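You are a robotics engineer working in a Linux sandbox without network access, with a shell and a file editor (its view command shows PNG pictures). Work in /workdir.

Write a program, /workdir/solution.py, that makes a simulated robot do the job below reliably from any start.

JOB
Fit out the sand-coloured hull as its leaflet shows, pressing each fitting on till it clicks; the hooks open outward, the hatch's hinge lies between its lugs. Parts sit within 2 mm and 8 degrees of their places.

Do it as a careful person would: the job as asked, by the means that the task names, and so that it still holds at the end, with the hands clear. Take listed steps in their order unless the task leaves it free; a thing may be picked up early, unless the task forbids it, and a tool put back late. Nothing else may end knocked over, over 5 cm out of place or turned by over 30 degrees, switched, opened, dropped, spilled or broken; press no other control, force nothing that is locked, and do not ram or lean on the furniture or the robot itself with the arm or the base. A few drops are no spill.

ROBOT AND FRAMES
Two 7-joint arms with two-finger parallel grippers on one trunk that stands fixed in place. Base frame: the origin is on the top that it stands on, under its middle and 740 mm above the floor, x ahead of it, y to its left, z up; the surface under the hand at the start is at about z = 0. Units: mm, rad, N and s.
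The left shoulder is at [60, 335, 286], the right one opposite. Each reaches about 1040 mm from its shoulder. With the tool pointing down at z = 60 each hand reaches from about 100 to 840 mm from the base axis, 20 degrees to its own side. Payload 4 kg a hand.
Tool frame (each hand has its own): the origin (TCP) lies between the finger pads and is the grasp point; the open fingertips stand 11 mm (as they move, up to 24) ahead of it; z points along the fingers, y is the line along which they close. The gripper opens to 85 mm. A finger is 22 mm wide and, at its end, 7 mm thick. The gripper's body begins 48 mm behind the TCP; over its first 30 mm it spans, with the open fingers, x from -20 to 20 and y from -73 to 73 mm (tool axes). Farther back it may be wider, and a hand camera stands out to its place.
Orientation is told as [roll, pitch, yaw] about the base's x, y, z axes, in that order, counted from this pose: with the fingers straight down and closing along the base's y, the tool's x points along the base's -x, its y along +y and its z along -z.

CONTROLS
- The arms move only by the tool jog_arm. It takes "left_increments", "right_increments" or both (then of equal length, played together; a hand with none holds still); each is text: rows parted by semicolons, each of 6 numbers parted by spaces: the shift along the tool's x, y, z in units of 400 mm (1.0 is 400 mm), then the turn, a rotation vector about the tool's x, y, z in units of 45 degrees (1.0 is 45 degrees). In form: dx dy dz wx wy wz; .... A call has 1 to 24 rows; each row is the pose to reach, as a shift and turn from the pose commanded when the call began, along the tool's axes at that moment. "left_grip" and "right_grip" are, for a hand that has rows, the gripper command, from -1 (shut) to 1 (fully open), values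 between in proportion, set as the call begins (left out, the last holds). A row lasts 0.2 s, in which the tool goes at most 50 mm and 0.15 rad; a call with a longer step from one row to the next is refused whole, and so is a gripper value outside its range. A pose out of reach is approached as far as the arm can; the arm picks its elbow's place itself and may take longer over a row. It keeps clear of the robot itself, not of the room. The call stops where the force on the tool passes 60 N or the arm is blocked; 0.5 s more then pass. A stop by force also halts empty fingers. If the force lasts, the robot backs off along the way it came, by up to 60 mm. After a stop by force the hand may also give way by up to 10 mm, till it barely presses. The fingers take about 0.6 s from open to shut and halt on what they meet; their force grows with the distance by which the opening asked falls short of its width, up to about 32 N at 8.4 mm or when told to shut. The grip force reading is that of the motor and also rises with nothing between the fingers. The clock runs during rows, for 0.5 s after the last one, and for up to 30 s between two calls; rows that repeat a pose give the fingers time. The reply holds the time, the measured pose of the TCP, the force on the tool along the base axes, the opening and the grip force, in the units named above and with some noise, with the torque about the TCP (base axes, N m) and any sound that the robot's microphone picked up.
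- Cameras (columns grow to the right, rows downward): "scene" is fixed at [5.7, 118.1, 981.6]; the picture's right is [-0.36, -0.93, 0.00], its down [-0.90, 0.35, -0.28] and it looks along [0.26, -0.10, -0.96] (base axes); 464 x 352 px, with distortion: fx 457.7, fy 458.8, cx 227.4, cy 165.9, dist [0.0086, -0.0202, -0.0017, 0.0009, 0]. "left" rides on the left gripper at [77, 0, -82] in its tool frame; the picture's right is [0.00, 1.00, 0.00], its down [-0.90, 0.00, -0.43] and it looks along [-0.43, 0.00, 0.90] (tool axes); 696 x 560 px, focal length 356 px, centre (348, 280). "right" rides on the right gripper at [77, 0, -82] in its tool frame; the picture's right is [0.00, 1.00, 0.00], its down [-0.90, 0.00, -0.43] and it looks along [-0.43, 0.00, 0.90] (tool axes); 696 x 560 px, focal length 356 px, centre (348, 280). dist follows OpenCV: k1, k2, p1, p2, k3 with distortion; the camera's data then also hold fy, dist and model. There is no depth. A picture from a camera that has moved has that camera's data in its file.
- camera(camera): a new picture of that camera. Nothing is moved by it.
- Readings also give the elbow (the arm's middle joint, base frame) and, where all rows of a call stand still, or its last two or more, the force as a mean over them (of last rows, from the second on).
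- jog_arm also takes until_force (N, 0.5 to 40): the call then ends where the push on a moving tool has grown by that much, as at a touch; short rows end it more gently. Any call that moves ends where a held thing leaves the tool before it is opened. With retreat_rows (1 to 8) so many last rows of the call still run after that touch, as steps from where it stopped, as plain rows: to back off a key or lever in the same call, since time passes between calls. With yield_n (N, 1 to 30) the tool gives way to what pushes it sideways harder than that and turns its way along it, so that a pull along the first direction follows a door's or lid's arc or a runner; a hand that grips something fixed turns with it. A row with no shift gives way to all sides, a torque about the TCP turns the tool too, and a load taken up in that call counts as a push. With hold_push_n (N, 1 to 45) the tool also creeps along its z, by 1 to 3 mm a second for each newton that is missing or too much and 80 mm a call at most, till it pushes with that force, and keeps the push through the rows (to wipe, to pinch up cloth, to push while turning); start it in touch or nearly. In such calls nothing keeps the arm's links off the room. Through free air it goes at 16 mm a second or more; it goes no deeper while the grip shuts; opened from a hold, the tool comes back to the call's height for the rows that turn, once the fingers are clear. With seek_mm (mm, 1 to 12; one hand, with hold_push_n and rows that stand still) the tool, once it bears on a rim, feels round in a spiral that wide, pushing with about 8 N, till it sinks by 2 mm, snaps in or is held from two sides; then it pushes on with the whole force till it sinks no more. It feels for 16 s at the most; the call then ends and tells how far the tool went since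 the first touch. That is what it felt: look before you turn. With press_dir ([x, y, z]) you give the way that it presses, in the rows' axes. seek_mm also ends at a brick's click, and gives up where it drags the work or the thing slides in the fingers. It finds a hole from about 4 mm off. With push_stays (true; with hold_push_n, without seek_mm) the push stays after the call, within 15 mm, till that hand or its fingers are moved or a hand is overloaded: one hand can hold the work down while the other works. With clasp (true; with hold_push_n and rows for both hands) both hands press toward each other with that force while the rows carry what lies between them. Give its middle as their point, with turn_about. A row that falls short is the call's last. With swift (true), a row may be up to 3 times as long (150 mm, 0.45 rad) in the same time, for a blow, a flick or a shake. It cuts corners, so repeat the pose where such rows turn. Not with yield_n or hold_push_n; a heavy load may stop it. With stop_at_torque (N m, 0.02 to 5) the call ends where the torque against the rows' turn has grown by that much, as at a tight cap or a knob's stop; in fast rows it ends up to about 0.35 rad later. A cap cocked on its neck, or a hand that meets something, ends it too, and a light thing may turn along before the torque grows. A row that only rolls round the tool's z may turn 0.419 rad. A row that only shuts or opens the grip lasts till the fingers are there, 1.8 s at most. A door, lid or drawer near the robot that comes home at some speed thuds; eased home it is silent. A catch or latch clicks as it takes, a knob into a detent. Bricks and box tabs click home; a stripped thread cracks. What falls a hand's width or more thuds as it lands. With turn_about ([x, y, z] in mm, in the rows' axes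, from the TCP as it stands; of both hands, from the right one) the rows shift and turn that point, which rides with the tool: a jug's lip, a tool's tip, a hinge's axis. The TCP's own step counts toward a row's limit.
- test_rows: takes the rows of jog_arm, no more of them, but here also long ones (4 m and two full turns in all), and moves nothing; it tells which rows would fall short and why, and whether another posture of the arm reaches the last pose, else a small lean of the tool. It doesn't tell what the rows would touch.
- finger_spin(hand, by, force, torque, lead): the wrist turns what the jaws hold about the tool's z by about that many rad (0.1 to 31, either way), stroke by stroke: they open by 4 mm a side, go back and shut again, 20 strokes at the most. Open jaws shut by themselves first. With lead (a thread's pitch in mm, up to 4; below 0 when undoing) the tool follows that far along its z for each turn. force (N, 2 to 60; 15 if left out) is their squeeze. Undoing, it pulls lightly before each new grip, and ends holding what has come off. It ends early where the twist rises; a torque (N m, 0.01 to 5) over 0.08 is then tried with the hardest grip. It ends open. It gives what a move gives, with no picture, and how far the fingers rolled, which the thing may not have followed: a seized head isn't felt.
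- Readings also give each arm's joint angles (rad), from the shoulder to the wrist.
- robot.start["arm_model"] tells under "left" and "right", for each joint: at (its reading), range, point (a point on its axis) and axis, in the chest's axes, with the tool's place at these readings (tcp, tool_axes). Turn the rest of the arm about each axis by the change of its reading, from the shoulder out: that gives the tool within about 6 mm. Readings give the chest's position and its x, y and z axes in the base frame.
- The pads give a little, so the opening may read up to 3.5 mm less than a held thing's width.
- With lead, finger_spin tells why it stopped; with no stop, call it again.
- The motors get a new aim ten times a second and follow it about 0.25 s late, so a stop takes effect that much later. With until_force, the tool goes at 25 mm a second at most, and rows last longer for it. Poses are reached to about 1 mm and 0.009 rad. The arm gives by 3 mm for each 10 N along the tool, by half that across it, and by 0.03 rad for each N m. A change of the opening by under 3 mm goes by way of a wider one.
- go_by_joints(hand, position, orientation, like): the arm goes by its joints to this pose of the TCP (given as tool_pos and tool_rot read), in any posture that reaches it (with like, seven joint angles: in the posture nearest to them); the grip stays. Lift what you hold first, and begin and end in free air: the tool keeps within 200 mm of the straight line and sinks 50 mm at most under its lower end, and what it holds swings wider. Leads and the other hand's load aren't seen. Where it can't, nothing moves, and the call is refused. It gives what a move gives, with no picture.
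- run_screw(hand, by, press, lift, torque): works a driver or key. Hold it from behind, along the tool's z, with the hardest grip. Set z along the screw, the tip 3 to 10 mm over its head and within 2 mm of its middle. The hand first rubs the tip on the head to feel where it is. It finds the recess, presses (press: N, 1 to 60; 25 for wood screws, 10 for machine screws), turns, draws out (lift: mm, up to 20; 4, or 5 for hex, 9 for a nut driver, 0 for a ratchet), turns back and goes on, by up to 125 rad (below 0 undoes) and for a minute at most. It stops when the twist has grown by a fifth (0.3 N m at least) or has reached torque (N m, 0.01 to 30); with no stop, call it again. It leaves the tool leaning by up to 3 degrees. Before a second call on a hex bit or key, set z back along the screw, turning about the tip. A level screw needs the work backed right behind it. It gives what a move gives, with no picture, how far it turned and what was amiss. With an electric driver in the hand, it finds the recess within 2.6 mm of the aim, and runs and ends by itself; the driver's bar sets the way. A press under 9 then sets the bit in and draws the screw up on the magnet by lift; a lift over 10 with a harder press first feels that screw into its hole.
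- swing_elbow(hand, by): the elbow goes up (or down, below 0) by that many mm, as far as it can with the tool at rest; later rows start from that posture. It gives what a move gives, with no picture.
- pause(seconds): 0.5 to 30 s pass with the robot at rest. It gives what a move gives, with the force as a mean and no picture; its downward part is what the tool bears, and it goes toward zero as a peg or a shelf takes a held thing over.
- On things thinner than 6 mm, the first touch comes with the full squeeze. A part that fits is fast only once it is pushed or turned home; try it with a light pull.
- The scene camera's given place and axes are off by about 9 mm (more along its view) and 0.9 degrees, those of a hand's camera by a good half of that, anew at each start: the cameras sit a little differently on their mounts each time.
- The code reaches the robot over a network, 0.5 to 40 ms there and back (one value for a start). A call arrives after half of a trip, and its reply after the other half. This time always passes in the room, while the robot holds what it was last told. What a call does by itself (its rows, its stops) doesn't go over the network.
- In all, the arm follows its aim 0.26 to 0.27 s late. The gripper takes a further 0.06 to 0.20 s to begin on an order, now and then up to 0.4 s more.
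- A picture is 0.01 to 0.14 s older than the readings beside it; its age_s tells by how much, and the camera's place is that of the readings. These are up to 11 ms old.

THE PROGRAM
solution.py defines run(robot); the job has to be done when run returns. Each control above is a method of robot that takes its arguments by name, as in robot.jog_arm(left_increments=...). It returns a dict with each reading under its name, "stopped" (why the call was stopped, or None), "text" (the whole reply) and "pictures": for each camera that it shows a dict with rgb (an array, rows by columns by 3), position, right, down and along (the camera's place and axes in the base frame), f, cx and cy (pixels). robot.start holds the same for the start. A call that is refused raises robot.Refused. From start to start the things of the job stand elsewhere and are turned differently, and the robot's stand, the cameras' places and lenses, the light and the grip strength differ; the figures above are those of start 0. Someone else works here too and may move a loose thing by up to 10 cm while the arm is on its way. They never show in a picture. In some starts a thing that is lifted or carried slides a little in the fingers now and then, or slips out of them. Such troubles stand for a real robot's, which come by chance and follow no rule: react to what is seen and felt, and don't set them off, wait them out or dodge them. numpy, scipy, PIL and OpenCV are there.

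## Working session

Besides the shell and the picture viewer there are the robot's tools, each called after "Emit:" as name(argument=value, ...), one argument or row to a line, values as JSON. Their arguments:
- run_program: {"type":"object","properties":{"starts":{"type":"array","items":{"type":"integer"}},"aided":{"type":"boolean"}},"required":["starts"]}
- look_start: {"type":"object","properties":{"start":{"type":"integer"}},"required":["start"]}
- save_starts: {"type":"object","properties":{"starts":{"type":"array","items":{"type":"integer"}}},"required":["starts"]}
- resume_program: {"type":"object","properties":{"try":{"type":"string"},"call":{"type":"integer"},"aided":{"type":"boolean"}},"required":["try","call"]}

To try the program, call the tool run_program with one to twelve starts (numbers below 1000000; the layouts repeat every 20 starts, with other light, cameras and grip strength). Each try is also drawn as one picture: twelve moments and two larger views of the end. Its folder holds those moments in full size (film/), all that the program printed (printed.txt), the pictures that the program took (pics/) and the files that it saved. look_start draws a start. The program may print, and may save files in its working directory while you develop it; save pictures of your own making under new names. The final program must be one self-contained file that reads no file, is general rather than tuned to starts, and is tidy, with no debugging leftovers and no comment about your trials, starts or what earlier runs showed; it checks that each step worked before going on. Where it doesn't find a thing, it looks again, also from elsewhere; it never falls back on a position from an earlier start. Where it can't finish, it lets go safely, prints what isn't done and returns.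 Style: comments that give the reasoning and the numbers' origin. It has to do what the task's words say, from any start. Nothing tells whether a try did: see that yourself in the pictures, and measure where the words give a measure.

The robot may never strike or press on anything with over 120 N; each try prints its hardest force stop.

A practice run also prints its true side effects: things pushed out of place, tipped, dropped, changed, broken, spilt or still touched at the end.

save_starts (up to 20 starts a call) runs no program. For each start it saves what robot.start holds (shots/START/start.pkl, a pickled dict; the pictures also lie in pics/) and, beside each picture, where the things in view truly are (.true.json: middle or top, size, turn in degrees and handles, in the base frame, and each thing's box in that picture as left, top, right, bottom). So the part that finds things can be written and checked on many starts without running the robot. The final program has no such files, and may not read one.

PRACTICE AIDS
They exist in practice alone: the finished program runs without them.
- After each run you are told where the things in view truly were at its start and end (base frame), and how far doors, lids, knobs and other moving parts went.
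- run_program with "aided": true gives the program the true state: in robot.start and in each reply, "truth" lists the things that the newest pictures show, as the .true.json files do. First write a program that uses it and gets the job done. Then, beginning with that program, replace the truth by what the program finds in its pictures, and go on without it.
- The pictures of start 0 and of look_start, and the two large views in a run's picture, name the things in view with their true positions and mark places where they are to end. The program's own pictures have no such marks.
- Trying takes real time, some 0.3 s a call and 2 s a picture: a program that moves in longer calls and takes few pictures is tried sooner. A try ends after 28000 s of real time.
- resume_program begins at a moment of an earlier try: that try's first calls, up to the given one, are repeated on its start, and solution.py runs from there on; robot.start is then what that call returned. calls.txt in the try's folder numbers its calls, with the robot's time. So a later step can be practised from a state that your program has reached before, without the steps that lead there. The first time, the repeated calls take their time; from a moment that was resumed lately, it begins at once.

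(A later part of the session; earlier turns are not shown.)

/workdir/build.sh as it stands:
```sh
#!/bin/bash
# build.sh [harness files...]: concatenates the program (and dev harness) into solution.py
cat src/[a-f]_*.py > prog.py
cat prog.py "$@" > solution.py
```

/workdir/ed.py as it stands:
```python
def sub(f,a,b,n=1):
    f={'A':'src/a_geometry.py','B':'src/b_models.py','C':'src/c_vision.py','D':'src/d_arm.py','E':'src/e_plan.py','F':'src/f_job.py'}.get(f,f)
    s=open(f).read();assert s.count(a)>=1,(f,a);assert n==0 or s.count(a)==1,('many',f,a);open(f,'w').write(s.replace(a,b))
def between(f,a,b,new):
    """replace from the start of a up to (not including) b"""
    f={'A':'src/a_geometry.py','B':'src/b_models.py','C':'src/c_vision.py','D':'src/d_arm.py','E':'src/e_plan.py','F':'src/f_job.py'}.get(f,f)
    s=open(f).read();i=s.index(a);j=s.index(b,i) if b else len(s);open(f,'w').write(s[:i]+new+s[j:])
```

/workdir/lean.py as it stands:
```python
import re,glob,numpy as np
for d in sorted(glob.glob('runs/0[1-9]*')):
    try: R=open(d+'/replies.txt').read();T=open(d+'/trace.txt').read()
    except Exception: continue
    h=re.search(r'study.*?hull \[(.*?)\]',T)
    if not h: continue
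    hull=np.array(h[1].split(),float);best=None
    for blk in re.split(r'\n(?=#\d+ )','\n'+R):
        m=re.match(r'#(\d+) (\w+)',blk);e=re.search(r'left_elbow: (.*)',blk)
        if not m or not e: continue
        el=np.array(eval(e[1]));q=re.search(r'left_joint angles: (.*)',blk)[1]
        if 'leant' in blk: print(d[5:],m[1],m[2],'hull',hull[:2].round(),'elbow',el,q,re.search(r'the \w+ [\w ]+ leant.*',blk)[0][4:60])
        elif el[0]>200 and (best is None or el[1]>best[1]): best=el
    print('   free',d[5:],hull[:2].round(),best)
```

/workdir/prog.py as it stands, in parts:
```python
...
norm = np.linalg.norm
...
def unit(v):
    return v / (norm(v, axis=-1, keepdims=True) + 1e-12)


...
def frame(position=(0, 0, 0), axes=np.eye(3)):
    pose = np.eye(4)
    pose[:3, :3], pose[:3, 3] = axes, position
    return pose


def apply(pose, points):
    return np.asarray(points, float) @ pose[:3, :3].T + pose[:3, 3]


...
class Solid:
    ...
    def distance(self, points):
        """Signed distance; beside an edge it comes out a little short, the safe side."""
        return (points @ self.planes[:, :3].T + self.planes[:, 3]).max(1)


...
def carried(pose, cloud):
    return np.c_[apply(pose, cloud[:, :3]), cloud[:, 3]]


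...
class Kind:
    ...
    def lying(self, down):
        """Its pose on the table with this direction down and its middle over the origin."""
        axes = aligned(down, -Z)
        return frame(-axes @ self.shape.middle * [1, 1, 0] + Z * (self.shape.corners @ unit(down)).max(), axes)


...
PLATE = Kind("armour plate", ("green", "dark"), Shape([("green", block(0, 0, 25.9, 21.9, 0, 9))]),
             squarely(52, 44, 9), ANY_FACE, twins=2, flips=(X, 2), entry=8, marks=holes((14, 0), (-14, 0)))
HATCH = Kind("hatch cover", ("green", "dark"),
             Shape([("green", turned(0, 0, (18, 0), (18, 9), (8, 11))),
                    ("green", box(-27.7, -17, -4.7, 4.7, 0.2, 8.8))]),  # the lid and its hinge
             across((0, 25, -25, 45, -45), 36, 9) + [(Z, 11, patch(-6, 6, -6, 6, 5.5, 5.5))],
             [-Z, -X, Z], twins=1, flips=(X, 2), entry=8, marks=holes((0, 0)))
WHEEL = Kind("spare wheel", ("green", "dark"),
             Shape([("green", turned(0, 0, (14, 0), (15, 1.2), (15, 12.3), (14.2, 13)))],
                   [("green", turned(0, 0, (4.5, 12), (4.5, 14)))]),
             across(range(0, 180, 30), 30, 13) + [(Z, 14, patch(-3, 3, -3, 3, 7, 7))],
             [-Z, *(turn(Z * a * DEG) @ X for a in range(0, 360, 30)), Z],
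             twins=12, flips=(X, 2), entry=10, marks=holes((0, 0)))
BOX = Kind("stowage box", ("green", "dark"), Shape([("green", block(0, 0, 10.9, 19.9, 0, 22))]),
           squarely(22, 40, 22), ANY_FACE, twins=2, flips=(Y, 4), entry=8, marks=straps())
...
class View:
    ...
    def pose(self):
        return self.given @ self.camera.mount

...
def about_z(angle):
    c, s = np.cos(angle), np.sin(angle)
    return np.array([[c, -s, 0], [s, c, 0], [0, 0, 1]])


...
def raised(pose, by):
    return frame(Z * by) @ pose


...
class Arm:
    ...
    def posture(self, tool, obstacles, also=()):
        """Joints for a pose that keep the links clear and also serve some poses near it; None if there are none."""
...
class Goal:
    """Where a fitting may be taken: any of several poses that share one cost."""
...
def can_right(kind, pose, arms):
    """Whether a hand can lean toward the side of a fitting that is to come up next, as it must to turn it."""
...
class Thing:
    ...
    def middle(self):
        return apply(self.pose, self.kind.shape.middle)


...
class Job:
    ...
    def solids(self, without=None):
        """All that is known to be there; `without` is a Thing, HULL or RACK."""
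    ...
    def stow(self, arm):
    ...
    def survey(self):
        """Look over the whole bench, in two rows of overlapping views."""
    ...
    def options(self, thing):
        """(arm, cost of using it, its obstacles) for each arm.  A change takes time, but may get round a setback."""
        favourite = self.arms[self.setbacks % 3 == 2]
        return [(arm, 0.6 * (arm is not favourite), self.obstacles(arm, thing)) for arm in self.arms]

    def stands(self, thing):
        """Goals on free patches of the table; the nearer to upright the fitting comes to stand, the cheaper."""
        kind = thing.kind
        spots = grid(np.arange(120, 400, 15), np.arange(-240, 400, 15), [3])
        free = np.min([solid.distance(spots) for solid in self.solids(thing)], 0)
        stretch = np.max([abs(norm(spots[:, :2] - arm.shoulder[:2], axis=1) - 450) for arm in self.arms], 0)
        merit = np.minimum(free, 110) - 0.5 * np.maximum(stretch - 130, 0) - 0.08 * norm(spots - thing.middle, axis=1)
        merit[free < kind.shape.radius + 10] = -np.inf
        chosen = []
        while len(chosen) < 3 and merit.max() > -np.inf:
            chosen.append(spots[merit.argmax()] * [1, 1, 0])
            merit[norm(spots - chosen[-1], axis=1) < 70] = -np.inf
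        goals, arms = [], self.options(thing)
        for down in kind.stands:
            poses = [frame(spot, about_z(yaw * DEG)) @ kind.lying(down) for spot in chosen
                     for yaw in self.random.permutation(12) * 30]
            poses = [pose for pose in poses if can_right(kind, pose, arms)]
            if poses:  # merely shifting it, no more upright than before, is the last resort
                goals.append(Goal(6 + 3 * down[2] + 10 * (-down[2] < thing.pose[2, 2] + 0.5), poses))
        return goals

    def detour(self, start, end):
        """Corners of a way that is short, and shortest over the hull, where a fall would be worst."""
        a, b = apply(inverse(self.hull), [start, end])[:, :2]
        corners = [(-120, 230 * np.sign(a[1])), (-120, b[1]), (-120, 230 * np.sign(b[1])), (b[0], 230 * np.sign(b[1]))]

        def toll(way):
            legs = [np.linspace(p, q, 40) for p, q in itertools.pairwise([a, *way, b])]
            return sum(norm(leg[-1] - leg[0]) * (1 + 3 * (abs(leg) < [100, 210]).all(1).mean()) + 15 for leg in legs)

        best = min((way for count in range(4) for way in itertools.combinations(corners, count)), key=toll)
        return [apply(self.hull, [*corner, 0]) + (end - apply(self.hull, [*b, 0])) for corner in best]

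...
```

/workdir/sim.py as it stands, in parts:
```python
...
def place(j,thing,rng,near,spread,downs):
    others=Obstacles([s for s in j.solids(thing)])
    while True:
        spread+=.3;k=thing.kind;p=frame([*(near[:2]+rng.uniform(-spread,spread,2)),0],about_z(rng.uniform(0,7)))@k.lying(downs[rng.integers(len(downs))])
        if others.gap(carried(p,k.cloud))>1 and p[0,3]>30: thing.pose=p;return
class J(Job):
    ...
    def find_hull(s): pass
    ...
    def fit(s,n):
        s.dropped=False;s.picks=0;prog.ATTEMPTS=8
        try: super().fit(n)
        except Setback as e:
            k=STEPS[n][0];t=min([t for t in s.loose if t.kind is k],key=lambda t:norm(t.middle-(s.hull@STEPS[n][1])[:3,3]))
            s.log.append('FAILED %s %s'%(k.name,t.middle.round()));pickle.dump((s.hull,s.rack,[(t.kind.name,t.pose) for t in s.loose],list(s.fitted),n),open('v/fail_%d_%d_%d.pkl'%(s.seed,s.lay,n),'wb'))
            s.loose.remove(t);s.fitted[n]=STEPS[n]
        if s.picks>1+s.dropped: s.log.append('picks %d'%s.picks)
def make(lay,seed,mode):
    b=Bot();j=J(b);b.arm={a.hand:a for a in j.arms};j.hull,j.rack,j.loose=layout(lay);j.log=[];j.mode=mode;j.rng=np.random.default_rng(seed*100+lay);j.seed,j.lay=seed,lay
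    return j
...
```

```bash
cd /workdir && cat > s2.py <<'EOF'
from sim import *
import sim
seed,mode,lay,nsteps=map(int,sys.argv[1:5])
_plan=prog.plan
def plan2(kind,pose,goals,arms,jit):
    t0=time.time();r=_plan(kind,pose,goals,arms,jit)
    print(kind.name,apply(pose,kind.shape.middle).round(),'up',pose[:3,2],'goals',[(round(g.cost,1),len(g.poses)) for g in goals],'->',r and (r.arm.hand,r.seat,r.width,r.place.pose[:3,3].round(),r.place.pose[:3,2].round(2)),'%.0fs'%(time.time()-t0),flush=True)
    return r
prog.plan=plan2
j=make(lay,seed,mode);j.find_hull()
for a in j.arms[::-1]: j.stow(a)
j.survey()
for n in range(nsteps): j.fit(n)
print(j.log,j.rack[:3,3],[(t.kind.name,t.middle.round()) for t in j.loose])
EOF
python3 s2.py 5 2 16 1; cat v/bench_g4.txt
```

```text
armour plate [ 199. -167.    4.] up [0. 0. 1.] goals [(0, 1), (0, 1), (np.float64(13.0), 36), (np.float64(16.0), 6), (np.float64(16.0), 6), (np.float64(16.0), 6), (np.float64(16.0), 6), (np.float64(19.0), 5)] -> ('left', True, np.int64(44), array([315.,  40.,  52.]), array([0., 0., 1.])) 0s
armour plate [208. -39.   4.] up [ 0. -0. -1.] goals [(0, 1), (0, 1), (np.float64(3.0), 36), (np.float64(6.0), 6), (np.float64(6.0), 6), (np.float64(6.0), 6), (np.float64(6.0), 6), (np.float64(19.0), 5)] -> ('left', False, np.int64(52), array([ 150., -135.,    9.]), array([ 0.,  0., -1.])) 3s
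armour plate [ 150. -135.    5.] up [-0. -0. -1.] goals [(0, 1), (0, 1), (np.float64(3.0), 36), (np.float64(6.0), 6), (np.float64(6.0), 6), (np.float64(6.0), 6), (np.float64(6.0), 6), (np.float64(19.0), 5)] -> ('left', False, np.int64(44), array([ 150., -135.,    9.]), array([ 0., -0., -1.])) 10s
armour plate [ 150. -135.    5.] up [ 0. -0. -1.] goals [(0, 1), (0, 1), (np.float64(3.0), 36), (np.float64(6.0), 6), (np.float64(6.0), 6), (np.float64(6.0), 6), (np.float64(6.0), 6), (np.float64(19.0), 5)] -> ('left', False, np.int64(44), array([ 150., -135.,    9.]), array([ 0.,  0., -1.])) 13s
armour plate [ 150. -135.    5.] up [-0.  0. -1.] goals [(0, 1), (0, 1), (np.float64(3.0), 36), (np.float64(6.0), 6), (np.float64(6.0), 6), (np.float64(6.0), 6), (np.float64(6.0), 6), (np.float64(19.0), 5)] -> ('left', False, np.int64(44), array([ 150., -135.,    9.]), array([ 0., -0., -1.])) 10s
armour plate [ 150. -135.    5.] up [-0.  0. -1.] goals [(0, 1), (0, 1), (np.float64(3.0), 36), (np.float64(6.0), 6), (np.float64(6.0), 6), (np.float64(6.0), 6), (np.float64(6.0), 6), (np.float64(19.0), 5)] -> ('left', False, np.int64(44), array([ 150., -135.,    9.]), array([ 0., -0., -1.])) 10s
armour plate [ 150. -135.    5.] up [ 0. -0. -1.] goals [(0, 1), (0, 1), (np.float64(3.0), 36), (np.float64(6.0), 6), (np.float64(6.0), 6), (np.float64(6.0), 6), (np.float64(6.0), 6), (np.float64(19.0), 5)] -> ('left', False, np.int64(44), array([ 150., -135.,    9.]), array([ 0.,  0., -1.])) 8s
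armour plate [ 150. -135.    5.] up [-0.  0. -1.] goals [(0, 1), (0, 1), (np.float64(3.0), 36), (np.float64(6.0), 6), (np.float64(6.0), 6), (np.float64(6.0), 6), (np.float64(6.0), 6), (np.float64(19.0), 5)] -> ('left', False, np.int64(44), array([ 150., -135.,    9.]), array([ 0., -0., -1.])) 8s
['[armour plate z-1 at [208. -39.]]', 'FAILED armour plate [ 150. -135.    5.]', 'picks 8'] [154. 132.   0.] [('mud flap', array([149., 115.,  27.])), ('mud flap', array([159., 149.,  27.])), ('mud flap', array([168., 184.,  27.])), ('mud flap', array([177., 219.,  27.])), ('hatch cover', array([114., -30.,   6.])), ('spare wheel', array([342., 325.,   7.])), ('stowage box', array([ 308., -186.,   11.])), ('tow hook', array([183., -11.,  19.])), ('tow hook', array([129.,  42.,  27.]))]
[((False, 'any', 'GHOST'), 1), ((False, 'hull', 'BAD'), 1), ((False, 'hull', 'MISS'), 9), ((False, 'hull', 'ok'), 171), ((False, 'table', 'BAD'), 3), ((False, 'table', 'MISS'), 8), ((False, 'table', 'ok'), 576), ((True, 'hull', 'BAD'), 3), ((True, 'hull', 'MISS'), 5), ((True, 'hull', 'ok'), 8), ((True, 'table', 'ok'), 72)] mean s 1.8
21_12 BAD mud flap [465. 260.   5.] [(239, (73, 90, np.float64(8.0)))]
21_13 BAD spare whe [390.  40.  55.] [(94, (14, 59, np.float64(0.8)))]
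21_16 MISS mud flap [175. 220.  25.] [138]
21_16 MISS mud flap [265. 220.  35.] [313, 325, 337, 349]
21_2 MISS tow hook [260. 160.  25.] [80]
21_2 BAD mud flap [465. 325.  20.] [(224, (0, 21, np.float64(2.9)))]
21_3 MISS mud flap [ 510. -125.    0.] [224, 265]
23_13 MISS mud flap [460. 320.  25.] [10]
23_13 MISS mud flap [460. 360.  10.] [13]
24_17 MISS mud flap [285. 165.  20.] [471]
24_17 BAD mud flap [285. 165.  15.] [(477, (90, 89, np.float64(5.3)))]
24_17 MISS mud flap [290. 140.  25.] [477, 550]
24_17 MISS stowage b [280. 190.  30.] [480]
24_17 BAD mud flap [265. 215.  25.] [(609, (15, 15, np.float64(3.0)))]
24_17 GHOST spare whe [430. 205.  35.] [647]
24_6 MISS mud flap [215. 255.  25.] [96]
24_7 MISS spare whe [ 365. -145.    5.] [80]
24_7 MISS stowage b [ 365. -180.   10.] [80]
24_7 MISS mud flap [455. 215.  35.] [259, 262, 266, 269, 272]
24_8 BAD armour pl [395.  40.  60.] [(21, (13, 3, np.float64(4.2)))]
24_9 BAD mud flap [280. 180.  25.] [(93, (0, 9, np.float64(1.6)))]
```

```bash
cd /workdir && cat > s3.py <<'EOF'
from sim import *
lay=int(sys.argv[1]);j=make(lay,5,0);j.find_hull()
for a in j.arms[::-1]: j.stow(a)
j.survey()
t=[t for t in j.loose if t.kind is PLATE][0];t.pose=frame([150,-135,0])@PLATE.lying(Z)
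arms=j.options(t);kind=PLATE
xs=np.arange(120,400,45);ys=np.arange(-240,400,45)
print('   ',*['%5d'%y for y in ys])
for x in xs:
    row=[]
    for y in ys:
        free=min(s.distance(np.array([[x,y,3.]]))[0] for s in j.solids(t))
        if free<kind.shape.radius+10: row.append('    .');continue
        n=0;k=0
        for yaw in range(0,360,30):
            pose=frame([x,y,0],about_z(yaw*DEG))@kind.lying(X)
            if can_right(kind,pose,arms):
                n+=1
                # can it be put down there, coming from upside down?
                top=pose[:3,2];along=-unit(Z-1.0*top);cl=unit(np.cross(Z,top));pl=pose[:3,3]*[1,1,0]+30*Z-22*along
                tools=[frame(pl,np.c_[np.cross(s*cl,along),s*cl,along]) for s in (1,-1)]
                k+=any(o.gap(carried(tl,PALM))>5 and a.posture(tl,o,[raised(tl,30)]) is not None for a,_,o in arms for tl in tools)
        row.append('%2d/%-2d'%(n,k))
    print(x,*row)
EOF
python3 s3.py 16; python3 s3.py 0
```

```text
     -240  -195  -150  -105   -60   -15    30    75   120   165   210   255   300   345   390
120     .  3/0   4/0   2/0      .     .     .     .     .     .     .     .     .     .     .
165     .  4/0   2/1   0/0      .     .     .     .     .     .     .     .  1/0   2/0   2/0 
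210     .  2/0      .     .     .     .     .     .     .     .     .     .  1/0   3/0   3/0 
255     .     .     .     .     .     .     .     .     .     .     .     .  0/0   2/0   4/0 
300     .     .     .     .     .     .     .     .     .     .     .     .     .     .  3/0 
345     .     .     .     .     .     .     .     .     .     .     .     .     .     .  3/0 
390     .     .     .     .     .     .     .     .     .     .     .     .     .     .  2/0 
     -240  -195  -150  -105   -60   -15    30    75   120   165   210   255   300   345   390
120  3/0      .     .  4/1   5/0   5/0   5/0   5/0   5/0   3/0   4/0      .     .     .     .
165  4/0      .     .     .  6/0   5/1      .     .  2/0   3/1   2/0   2/0   2/0   0/0   1/0 
210     .  5/2      .     .  5/3   5/3      .     .     .  2/1   1/1   1/1   1/0      .  0/0 
255     .  5/0      .     .     .  0/0   0/0      .     .     .     .     .     .     .  0/0 
300     .  4/0      .     .     .     .     .     .     .     .     .     .     .     .  1/0 
345     .     .     .     .     .     .     .     .     .     .     .     .     .  2/0   2/0 
390     .     .     .     .     .     .     .     .     .     .     .     .  0/0   1/0   3/0 
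```

```bash
cd /workdir && cat > e6.py <<'EOF'
from ed import *
between('F','            poses = [pose for pose in poses if can_right','\n    def detour','''            handy = [can_right(kind, pose, arms) for pose in poses]
            good, awkward = ([pose for pose, h in zip(poses, handy) if h == wanted] for wanted in (True, False))
            cost = 6 + 3 * down[2]
            if -down[2] > thing.pose[2, 2] + 0.5:  # from an awkward place it takes one more transfer
                goals += [Goal(cost, good), Goal(cost + 5, awkward)]
            else:  # merely shifting it, no more upright than before, is the last resort
                goals += [Goal(cost + 10, good)]
        return [goal for goal in goals if goal.poses]
''')
sub('F','''        merit = np.minimum(free, 110) - 0.5 * np.maximum(stretch - 130, 0) - 0.08 * norm(spots - thing.middle, axis=1)
''','''        # Roomy, in easy reach of both arms and near; chance keeps the same choice from coming again and again.
        merit = np.minimum(free, 110) - 0.5 * np.maximum(stretch - 130, 0) - 0.08 * norm(spots - thing.middle, axis=1)
        merit += 15 * self.random.random(len(spots))
''')
EOF
python3 e6.py; ./build.sh harness.py; python3 s2.py 5 2 16 1 | cut -c1-60,200-400
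cat > s4.py <<'EOF'
# upside-down parts in every layout: s4.py layouts
from sim import *
for lay in map(int,sys.argv[1:]):
    j=make(lay,7,0);t0=time.time()
    for t in j.loose:
        if t.kind in (PLATE,HATCH,WHEEL,BOX): place(j,t,j.rng,np.array([j.hull[0,3]-150,j.hull[1,3]-60]),100,[Z])
    for a in j.arms[::-1]: j.stow(a)
    j.survey()
    for n in range(4): j.fit(n)
    print(lay,'%.0fs'%(time.time()-t0),' | '.join(j.log),flush=True)
EOF
(python3 s4.py 16 0 2 4 6 8 10 12 14 18 > v/s4a.txt 2>&1 &); (python3 s4.py 1 3 5 7 9 11 13 15 17 19 > v/s4b.txt 2>&1 &) ; sleep 400; cat v/s4a.txt v/s4b.txt
```

```text
armour plate [ 199. -167.    4.] up [0. 0. 1.] goals [(0, 1)9.0), 5)] -> ('left', True, np.int64(44), array([315.,  40.,  52.]), array([0., 0., 1.])) 0s
armour plate [208. -39.   4.] up [ 0. -0. -1.] goals [(0, 1)0), 7), (np.float64(11.0), 29), (np.float64(6.0), 7), (np.float64(11.0), 29), (np.float64(19.0), 5)] -> ('left', False, np.int64(52), array([ 150., -135.,    9.]), array([ 0., -0., -1.])) 4s
armour plate [ 150. -135.    5.] up [ 0.  0. -1.] goals [(0,(6.0), 8), (np.float64(11.0), 28), (np.float64(6.0), 8), (np.float64(11.0), 28), (np.float64(19.0), 5)] -> ('left', False, np.int64(44), array([ 139., -137.,   26.]), array([-0.87,  0.5 ,  0.  ])) 16s
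armour plate [ 135. -135.   26.] up [-0.87  0.5   0.  ] goalloat64(19.0), 5)] -> ('left', False, np.int64(9), array([ 146., -135.,   26.]), array([1., 0., 0.])) 2s
armour plate [ 150. -135.   26.] up [ 1. -0.  0.] goals [(0,(19.0), 4)] -> ('left', True, np.int64(44), array([315.,  40.,  52.]), array([0., 0., 1.])) 7s
['[armour plate z-1 at [208. -39.]]', 'picks 5'] [154. 132. p', array([177., 219.,  27.])), ('hatch cover', array([114., -30.,   6.])), ('spare wheel', array([342., 325.,   7.])), ('stowage box', array([ 308., -186.,   11.])), ('tow hook', array([183., -11.,  1
16 179s picks 3 | picks 4 | picks 4 | picks 3
0 77s picks 3 | picks 2 | picks 2 | picks 2
2 60s picks 2 | picks 2 | picks 2 | picks 2
4 42s picks 2 | picks 2 | picks 2 | picks 2
1 99s picks 2 | picks 3 | picks 2 | picks 2
3 107s picks 3 | picks 2 | picks 2 | e box:no free way there | picks 2
5 73s picks 2 | picks 3 | picks 2 | picks 3
7 58s picks 3 | picks 2 | picks 2 | picks 2
9 45s picks 2 | picks 2 | picks 2 | picks 2
```

Emit:
run_program(
  starts=[112,206,214,217,209,216],
  aided=true,
)

```text
start 112: the program ran to its end; ended at 1107 s after 611 calls; force stops 0; side effects: none; picture: runs/029_start112/film.png
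truly, at the start (base frame, mm): large mud flap middle [300.0, 322.0, 27.0], turned -98.0 degrees; large mud flap middle [295.0, 287.0, 27.0], turned -98.0 degrees; large mud flap middle [290.0, 251.0, 27.0], turned -98.0 degrees; large mud flap middle [285.0, 215.0, 27.0], turned -98.0 degrees; large tow hook middle [255.0, -60.0, 19.0], turned 40.0 degrees; large tow hook middle [239.0, 74.0, 19.0], turned 25.0 degrees; large spare wheel middle [135.0, 224.0, 7.0], turned -172.0 degrees; large armour plate middle [271.0, -129.0, 5.0], turned -66.0 degrees; large hatch cover middle [151.0, -2.0, 6.0], turned -159.0 degrees; large stowage box middle [158.0, 103.0, 11.0], turned -90.0 degrees; large sand-coloured hull middle [415.0, 65.0, 36.0], turned -90.0 degrees; fittings rack middle [287.0, 233.0, 8.0], turned -98.0 degrees; leaflet middle [633.0, 67.0, 133.0], turned -90.0 degrees; road wheel middle [409.0, -268.0, 10.0], turned -90.0 degrees; road wheel middle [337.0, -268.0, 10.0], turned -90.0 degrees; toothed drive wheel middle [481.0, -268.0, 10.0], turned -90.0 degrees
truly, at the end (base frame, mm): large mud flap middle [363.0, 217.0, 35.0], turned -90.0 degrees; large mud flap middle [467.0, 217.0, 35.0], turned -91.0 degrees; large mud flap middle [362.0, -97.0, 35.0], turned -90.0 degrees; large mud flap middle [466.0, -97.0, 35.0], turned -90.0 degrees; large tow hook middle [430.0, -99.0, 43.0], turned -90.0 degrees; large tow hook middle [398.0, -98.0, 43.0], turned -90.0 degrees; large spare wheel middle [414.0, -60.0, 59.0], turned -179.0 degrees; large armour plate middle [415.0, 40.0, 57.0], turned -90.0 degrees; large hatch cover middle [415.0, 127.0, 58.0], turned -91.0 degrees; large stowage box middle [415.0, 222.0, 41.0], turned -90.0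 degrees
All ten fittings have clicked on and sit in their places.

start 206: the program ran to its end; ended at 1191 s after 670 calls; force stops 0; side effects: none; picture: runs/029_start206/film.png
truly, at the start (base frame, mm): large mud flap middle [201.0, 286.0, 27.0], turned -64.0 degrees; large mud flap middle [217.0, 253.0, 27.0], turned -64.0 degrees; large mud flap middle [233.0, 221.0, 27.0], turned -64.0 degrees; large mud flap middle [249.0, 189.0, 27.0], turned -64.0 degrees; large tow hook middle [204.0, -100.0, 19.0], turned 154.0 degrees; large tow hook middle [277.0, -60.0, 19.0], turned 87.0 degrees; large spare wheel middle [359.0, 288.0, 7.0], turned -118.0 degrees; large armour plate middle [192.0, 47.0, 5.0], turned -175.0 degrees; large hatch cover middle [170.0, -51.0, 6.0], turned -17.0 degrees; large stowage box middle [222.0, -215.0, 11.0], turned -81.0 degrees; large sand-coloured hull middle [415.0, 65.0, 36.0], turned -90.0 degrees; fittings rack middle [241.0, 205.0, 8.0], turned -64.0 degrees; leaflet middle [642.0, 72.0, 133.0], turned -89.0 degrees; road wheel middle [409.0, -268.0, 10.0], turned -90.0 degrees; road wheel middle [337.0, -268.0, 10.0], turned -90.0 degrees; toothed drive wheel middle [481.0, -268.0, 10.0], turned -90.0 degrees
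truly, at the end (base frame, mm): large mud flap middle [364.0, 217.0, 35.0], turned 90.0 degrees; large mud flap middle [468.0, 217.0, 35.0], turned -91.0 degrees; large mud flap middle [362.0, -97.0, 35.0], turned -91.0 degrees; large mud flap middle [466.0, -97.0, 35.0], turned -90.0 degrees; large tow hook middle [398.0, -98.0, 43.0], turned -90.0 degrees; large tow hook middle [430.0, -98.0, 43.0], turned -91.0 degrees; large spare wheel middle [415.0, -60.0, 59.0], turned -175.0 degrees; large armour plate middle [415.0, 40.0, 57.0], turned -90.0 degrees; large hatch cover middle [415.0, 127.0, 58.0], turned -90.0 degrees; large stowage box middle [416.0, 222.0, 41.0], turned -90.0 degrees
All ten fittings have clicked on and sit in their places.

start 214: the program ran to its end; ended at 1003 s after 555 calls; force stops 0; side effects: none; picture: runs/029_start214/film.png
truly, at the start (base frame, mm): large mud flap middle [292.0, 277.0, 27.0], turned -103.0 degrees; large mud flap middle [284.0, 242.0, 27.0], turned -103.0 degrees; large mud flap middle [276.0, 207.0, 27.0], turned -103.0 degrees; large mud flap middle [267.0, 172.0, 27.0], turned -103.0 degrees; large tow hook middle [258.0, 133.0, 26.0], turned -103.0 degrees; large tow hook middle [250.0, 98.0, 26.0], turned -103.0 degrees; large spare wheel middle [212.0, -70.0, 7.0], turned 33.0 degrees; large armour plate middle [115.0, 30.0, 5.0], turned -6.0 degrees; large hatch cover middle [129.0, 169.0, 6.0], turned 125.0 degrees; large stowage box middle [213.0, -179.0, 11.0], turned 24.0 degrees; large sand-coloured hull middle [415.0, 65.0, 36.0], turned -90.0 degrees; leaflet middle [613.0, 92.0, 133.0], turned -91.0 degrees; fittings rack middle [271.0, 189.0, 8.0], turned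 -103.0 degrees; road wheel middle [337.0, -268.0, 10.0], turned -90.0 degrees; road wheel middle [409.0, -268.0, 10.0], turned -90.0 degrees; road wheel middle [265.0, -268.0, 10.0], turned -90.0 degrees
truly, at the end (base frame, mm): large mud flap middle [363.0, 217.0, 35.0], turned -90.0 degrees; large mud flap middle [467.0, 217.0, 35.0], turned 90.0 degrees; large mud flap middle [467.0, -97.0, 35.0], turned -90.0 degrees; large tow hook middle [399.0, -99.0, 43.0], turned -90.0 degrees; large tow hook middle [431.0, -99.0, 43.0], turned -90.0 degrees; large spare wheel middle [415.0, -60.0, 59.0], turned 56.0 degrees; large armour plate middle [415.0, 40.0, 57.0], turned 90.0 degrees; large hatch cover middle [415.0, 127.0, 58.0], turned -90.0 degrees; large stowage box middle [415.0, 222.0, 41.0], turned 90.0 degrees
All ten fittings have clicked on and sit in their places.

start 217: the program ran to its end; ended at 1008 s after 544 calls; force stops 0; side effects: none; picture: runs/029_start217/film.png
truly, at the start (base frame, mm): large mud flap middle [288.0, 253.0, 27.0], turned -90.0 degrees; large mud flap middle [288.0, 217.0, 27.0], turned -90.0 degrees; large mud flap middle [288.0, 181.0, 27.0], turned -90.0 degrees; large mud flap middle [289.0, 145.0, 27.0], turned -90.0 degrees; large tow hook middle [231.0, 40.0, 19.0], turned 88.0 degrees; large tow hook middle [310.0, 96.0, 24.0], turned 66.0 degrees; large spare wheel middle [149.0, -165.0, 7.0], turned -4.0 degrees; large armour plate middle [271.0, -120.0, 5.0], turned -155.0 degrees; large hatch cover middle [202.0, -35.0, 6.0], turned -179.0 degrees; large stowage box middle [201.0, 198.0, 11.0], turned -39.0 degrees; leaflet middle [612.0, -15.0, 133.0], turned -89.0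 degrees; large sand-coloured hull middle [415.0, 65.0, 36.0], turned -90.0 degrees; toothed drive wheel middle [481.0, -268.0, 10.0], turned -90.0 degrees; road wheel middle [409.0, -268.0, 10.0], turned -90.0 degrees; fittings rack middle [289.0, 163.0, 8.0], turned -90.0 degrees; road wheel middle [337.0, -268.0, 10.0], turned -90.0 degrees
truly, at the end (base frame, mm): large mud flap middle [363.0, 217.0, 35.0], turned -90.0 degrees; large mud flap middle [467.0, 217.0, 35.0], turned -90.0 degrees; large mud flap middle [364.0, -97.0, 35.0], turned -90.0 degrees; large mud flap middle [468.0, -97.0, 35.0], turned -90.0 degrees; large tow hook middle [400.0, -98.0, 43.0], turned -90.0 degrees; large tow hook middle [432.0, -98.0, 43.0], turned -90.0 degrees; large spare wheel middle [416.0, -60.0, 59.0], turned -63.0 degrees; large armour plate middle [415.0, 40.0, 57.0], turned -90.0 degrees; large hatch cover middle [415.0, 127.0, 58.0], turned -89.0 degrees; large stowage box middle [415.0, 222.0, 41.0], turned -90.0 degrees
All ten fittings have clicked on and sit in their places.

start 209: the program ran to its end; ended at 836 s after 476 calls; force stops 0; side effects: none; picture: runs/029_start209/film.png
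truly, at the start (base frame, mm): large mud flap middle [284.0, 250.0, 27.0], turned -92.0 degrees; large mud flap middle [283.0, 214.0, 27.0], turned -92.0 degrees; large mud flap middle [282.0, 178.0, 27.0], turned -92.0 degrees; large mud flap middle [280.0, 142.0, 27.0], turned -92.0 degrees; large tow hook middle [267.0, 15.0, 19.0], turned -41.0 degrees; large tow hook middle [277.0, 67.0, 26.0], turned -92.0 degrees; large spare wheel middle [271.0, -39.0, 7.0], turned -7.0 degrees; large armour plate middle [162.0, -179.0, 5.0], turned -46.0 degrees; large hatch cover middle [144.0, 103.0, 6.0], turned -19.0 degrees; large stowage box middle [235.0, -97.0, 11.0], turned -143.0 degrees; large sand-coloured hull middle [415.0, 65.0, 36.0], turned -90.0 degrees; leaflet middle [616.0, 49.0, 133.0], turned -87.0 degrees; road wheel middle [409.0, -268.0, 10.0], turned -90.0 degrees; road wheel middle [337.0, -268.0, 10.0], turned -90.0 degrees; fittings rack middle [281.0, 160.0, 8.0], turned -92.0 degrees; toothed drive wheel middle [481.0, -268.0, 10.0], turned -90.0 degrees
truly, at the end (base frame, mm): large mud flap middle [364.0, 217.0, 35.0], turned -91.0 degrees; large mud flap middle [468.0, 217.0, 35.0], turned -91.0 degrees; large mud flap middle [363.0, -97.0, 35.0], turned -90.0 degrees; large mud flap middle [467.0, -97.0, 35.0], turned -90.0 degrees; large tow hook middle [431.0, -99.0, 43.0], turned -90.0 degrees; large tow hook middle [399.0, -99.0, 43.0], turned -90.0 degrees; large spare wheel middle [415.0, -60.0, 59.0], turned 7.0 degrees; large armour plate middle [416.0, 40.0, 57.0], turned -90.0 degrees; large hatch cover middle [416.0, 127.0, 58.0], turned -90.0 degrees; large stowage box middle [416.0, 222.0, 41.0], turned -90.0 degrees
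All ten fittings have clicked on and sit in their places.

start 216: the program ran to its end; ended at 1113 s after 613 calls; force stops 0; side effects: none; picture: runs/029_start216/film.png
truly, at the start (base frame, mm): large mud flap middle [177.0, 219.0, 27.0], turned -105.0 degrees; large mud flap middle [168.0, 184.0, 27.0], turned -105.0 degrees; large mud flap middle [158.0, 149.0, 27.0], turned -105.0 degrees; large mud flap middle [149.0, 115.0, 27.0], turned -105.0 degrees; large tow hook middle [183.0, -11.0, 19.0], turned -106.0 degrees; large tow hook middle [129.0, 42.0, 26.0], turned -105.0 degrees; large spare wheel middle [342.0, 325.0, 7.0], turned 17.0 degrees; large armour plate middle [199.0, -167.0, 5.0], turned -62.0 degrees; large hatch cover middle [114.0, -30.0, 6.0], turned 0.0 degrees; large stowage box middle [308.0, -186.0, 11.0], turned 27.0 degrees; leaflet middle [514.0, 14.0, 133.0], turned -88.0 degrees; large sand-coloured hull middle [315.0, 65.0, 36.0], turned -90.0 degrees; fittings rack middle [154.0, 132.0, 8.0], turned -105.0 degrees; toothed drive wheel middle [381.0, -268.0, 10.0], turned -90.0 degrees; road wheel middle [309.0, -268.0, 10.0], turned -90.0 degrees
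truly, at the end (base frame, mm): large mud flap middle [368.0, 216.0, 35.0], turned -91.0 degrees; large mud flap middle [264.0, 217.0, 35.0], turned -92.0 degrees; large mud flap middle [263.0, -97.0, 35.0], turned -90.0 degrees; large mud flap middle [367.0, -98.0, 35.0], turned 90.0 degrees; large tow hook middle [331.0, -99.0, 43.0], turned -88.0 degrees; large tow hook middle [299.0, -99.0, 43.0], turned -90.0 degrees; large spare wheel middle [315.0, -60.0, 59.0], turned -70.0 degrees; large armour plate middle [315.0, 40.0, 57.0], turned -90.0 degrees; large hatch cover middle [315.0, 127.0, 58.0], turned -90.0 degrees; large stowage box middle [316.0, 222.0, 41.0], turned 90.0 degrees
All ten fittings have clicked on and sit in their places.
```

```bash
cd /workdir; cat v/s4a.txt v/s4b.txt | cut -c1-150; grep -c leant runs/029*/replies.txt; python3 lean.py | grep 029; for r in runs/029*; do echo $r; grep "END\|XX\|!!\|PRESS\|SEARCH\|pop\|DOWN\|DRAG\|leant\|sits False" $r/trace.txt | cut -c1-190; done; cat runs/029*/replies.txt | grep -v "^#\|^left\|^right\|^time\|^chest\|^$" | sed 's/[0-9.-]\+/N/g' | sort | uniq -c | sort -rn | head -20
```

```text
16 179s picks 3 | picks 4 | picks 4 | picks 3
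0 77s picks 3 | picks 2 | picks 2 | picks 2
2 60s picks 2 | picks 2 | picks 2 | picks 2
4 42s picks 2 | picks 2 | picks 2 | picks 2
6 62s picks 3 | picks 4 | picks 2 | picks 3
8 37s picks 2 | picks 3 | picks 2 | picks 2
10 45s picks 2 | picks 3 | picks 2 | picks 2
12 54s picks 2 | picks 2 | picks 2 | picks 3
14 31s picks 2 | picks 2 | picks 2 | picks 2
18 27s picks 2 | picks 2 | picks 2 | picks 2
1 99s picks 2 | picks 3 | picks 2 | picks 2
3 107s picks 3 | picks 2 | picks 2 | e box:no free way there | picks 2
5 73s picks 2 | picks 3 | picks 2 | picks 3
7 58s picks 3 | picks 2 | picks 2 | picks 2
9 45s picks 2 | picks 2 | picks 2 | picks 2
11 29s picks 2 | picks 2 | picks 2 | picks 2
13 49s picks 2 | picks 2 | picks 3 | picks 3
15 37s picks 2 | picks 2 | picks 2 | picks 3
17 55s picks 2 | picks 3 | picks 2 | picks 2
19 49s picks 2 | picks 3 | picks 2 | picks 2
runs/029_start112/replies.txt:0
runs/029_start206/replies.txt:0
runs/029_start209/replies.txt:0
runs/029_start214/replies.txt:0
runs/029_start216/replies.txt:0
runs/029_start217/replies.txt:2
   free 029_start112 [415.  65.] [244.2 298.  665.5]
   free 029_start206 [415.  64.] [246.5 330.4 664.5]
   free 029_start209 [415.  64.] [283.  342.8 644.3]
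   free 029_start214 [415.  65.] [246.3 328.2 662.6]
   free 029_start216 [315.  64.] [242.4 345.2 663.2]
029_start217 224 jog_arm hull [415.  64.] elbow [ 65.8 384.3 704.6] [1.497, -0.119, -0.653, 2.143, 0.202, 1.417, 1.773] left forearm leant on something, up to 70 N
029_start217 225 go_by_joints hull [415.  64.] elbow [ 47.8 350.9 703.2] [0.901, -0.051, -0.241, 1.613, 0.112, 1.26, 1.766] left forearm leant on something, up to 8 N
   free 029_start217 [415.  64.] [242.6 332.4 662.7]
runs/029_start112
[104] XX attempt Setback it is no longer where it was
[114]    SEARCH hatch cover [151.21  -1.68   5.71]
[211] XX attempt Dropped it slipped out of the fingers
[222]    SEARCH spare wheel [296.58 -60.45  75.05]
[439]    >> jog_arm heard: pop
[542] XX attempt Dropped it slipped out of the fingers
[611] END real 1574 sim 1107.2 ['snap', 'snap', 'snap', 'snap', 'snap', 'snap', 'snap', 'pop', 'snap', 'snap', 'snap', 'snap'] {'go_by_joints': 838, 'pause': 145, 'camera': 162, 'jog_arm': 2
runs/029_start206
[114] XX attempt Dropped it slipped out of the fingers
[126]    SEARCH hatch cover [264.85  78.03  33.97]
[233] XX attempt Setback it is no longer where it was
[243]    SEARCH stowage box [ 221.86 -214.44   11.33]
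[404] XX attempt Dropped it slipped out of the fingers
[416]    SEARCH mud flap [ 302.68 -162.12   28.15]
[436] plan 0.9s left DOWN [200.7 -13.9   2.2] z[ 0.5  -0.87  0.  ] x[-0.  0.  1.] w 22.0 tip [-1.5  0.  22.5] tilt 1/0 cam [ 0.5 -0.9  0. ] spare 14 8 cost 0.18 0.25 q3 0.0 0.0
[670] END real 1755 sim 1191.2 ['snap', 'snap', 'snap', 'snap', 'snap', 'snap', 'snap', 'snap', 'snap', 'snap'] {'go_by_joints': 1008, 'pause': 165, 'camera': 171, 'jog_arm': 306}
runs/029_start209
[406]    >> jog_arm heard: pop
[408]    PRESS mud flap
[416]    sits False [78] m 0.59 a 0.79 mud flap [0.58 0.45 1.24] err [ 0.6 -0.1  0.1] yaw -91/-90 tilt 1/0
[476] END real 1247 sim 836.0 ['snap', 'snap', 'snap', 'snap', 'snap', 'snap', 'snap', 'snap', 'snap', 'pop', 'snap', 'snap'] {'go_by_joints': 667, 'jog_arm': 269, 'pause': 109, 'camera': 12
runs/029_start214
[147] XX attempt Setback it is no longer where it was
[157]    SEARCH spare wheel [211.8  -70.14   7.38]
[226] XX attempt Dropped it slipped out of the fingers
[238]    SEARCH stowage box [239.92 -43.52  17.76]
[525]    >> jog_arm heard: pop
[527]    PRESS mud flap
[555] END real 1535 sim 1003.0 ['snap', 'snap', 'snap', 'snap', 'snap', 'snap', 'snap', 'snap', 'snap', 'snap', 'pop', 'snap'] {'go_by_joints': 833, 'jog_arm': 307, 'pause': 137, 'camera': 1
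runs/029_start216
[122]    SEARCH spare wheel None
[196] XX attempt Setback it is not to be found
[205]    SEARCH spare wheel None
[316] XX attempt Dropped it slipped out of the fingers
[327]    SEARCH tow hook [ 194.04 -142.4    18.57]
[382]    PRESS tow hook
[613] END real 1601 sim 1112.7 ['snap', 'snap', 'snap', 'snap', 'snap', 'snap', 'snap', 'snap', 'snap', 'snap'] {'go_by_joints': 897, 'pause': 154, 'camera': 170, 'jog_arm': 270}
runs/029_start217
[189] XX attempt Setback it is no longer where it was
[200]    SEARCH stowage box [201.15 198.06  11.26]
[224]    >> jog_arm the left forearm leant on something, up to 70 N
[225]    >> go_by_joints the left forearm leant on something, up to 8 N
[274]    PRESS stowage box
[544] END real 1449 sim 1007.5 ['snap', 'snap', 'snap', 'snap', 'snap', 'snap', 'snap', 'snap', 'snap', 'snap'] {'go_by_joints': 779, 'pause': 126, 'camera': 137, 'jog_arm': 291}
    706 taken
    444 head pan, tilt: [N, N]
    262 stops so far: N
    262 hardest press of base, trunk or arm so far: N N
     63 heard: snap
      3 heard: pop
      2 the left forearm leant on something, up to N N
      2 stopped (right hand): the held thing left the tool; the commanded pose is now the measured one
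      1 the right tool went since the first touch: [N, N, N]
      1 stopped in row N (right hand): it sank and bears again, or is held from two sides; the commanded pose is now the measured one
      1 stopped in row N (left hand): the force on the tool changed by as much as was asked; the commanded pose now lies on the row's line, as far along as the tool got
      1 stopped in row N (left hand): the arm was blocked (forearm on something outside); the commanded pose is now the measured one
      1 stopped (left hand): the held thing left the tool; the commanded pose is now the measured one
```

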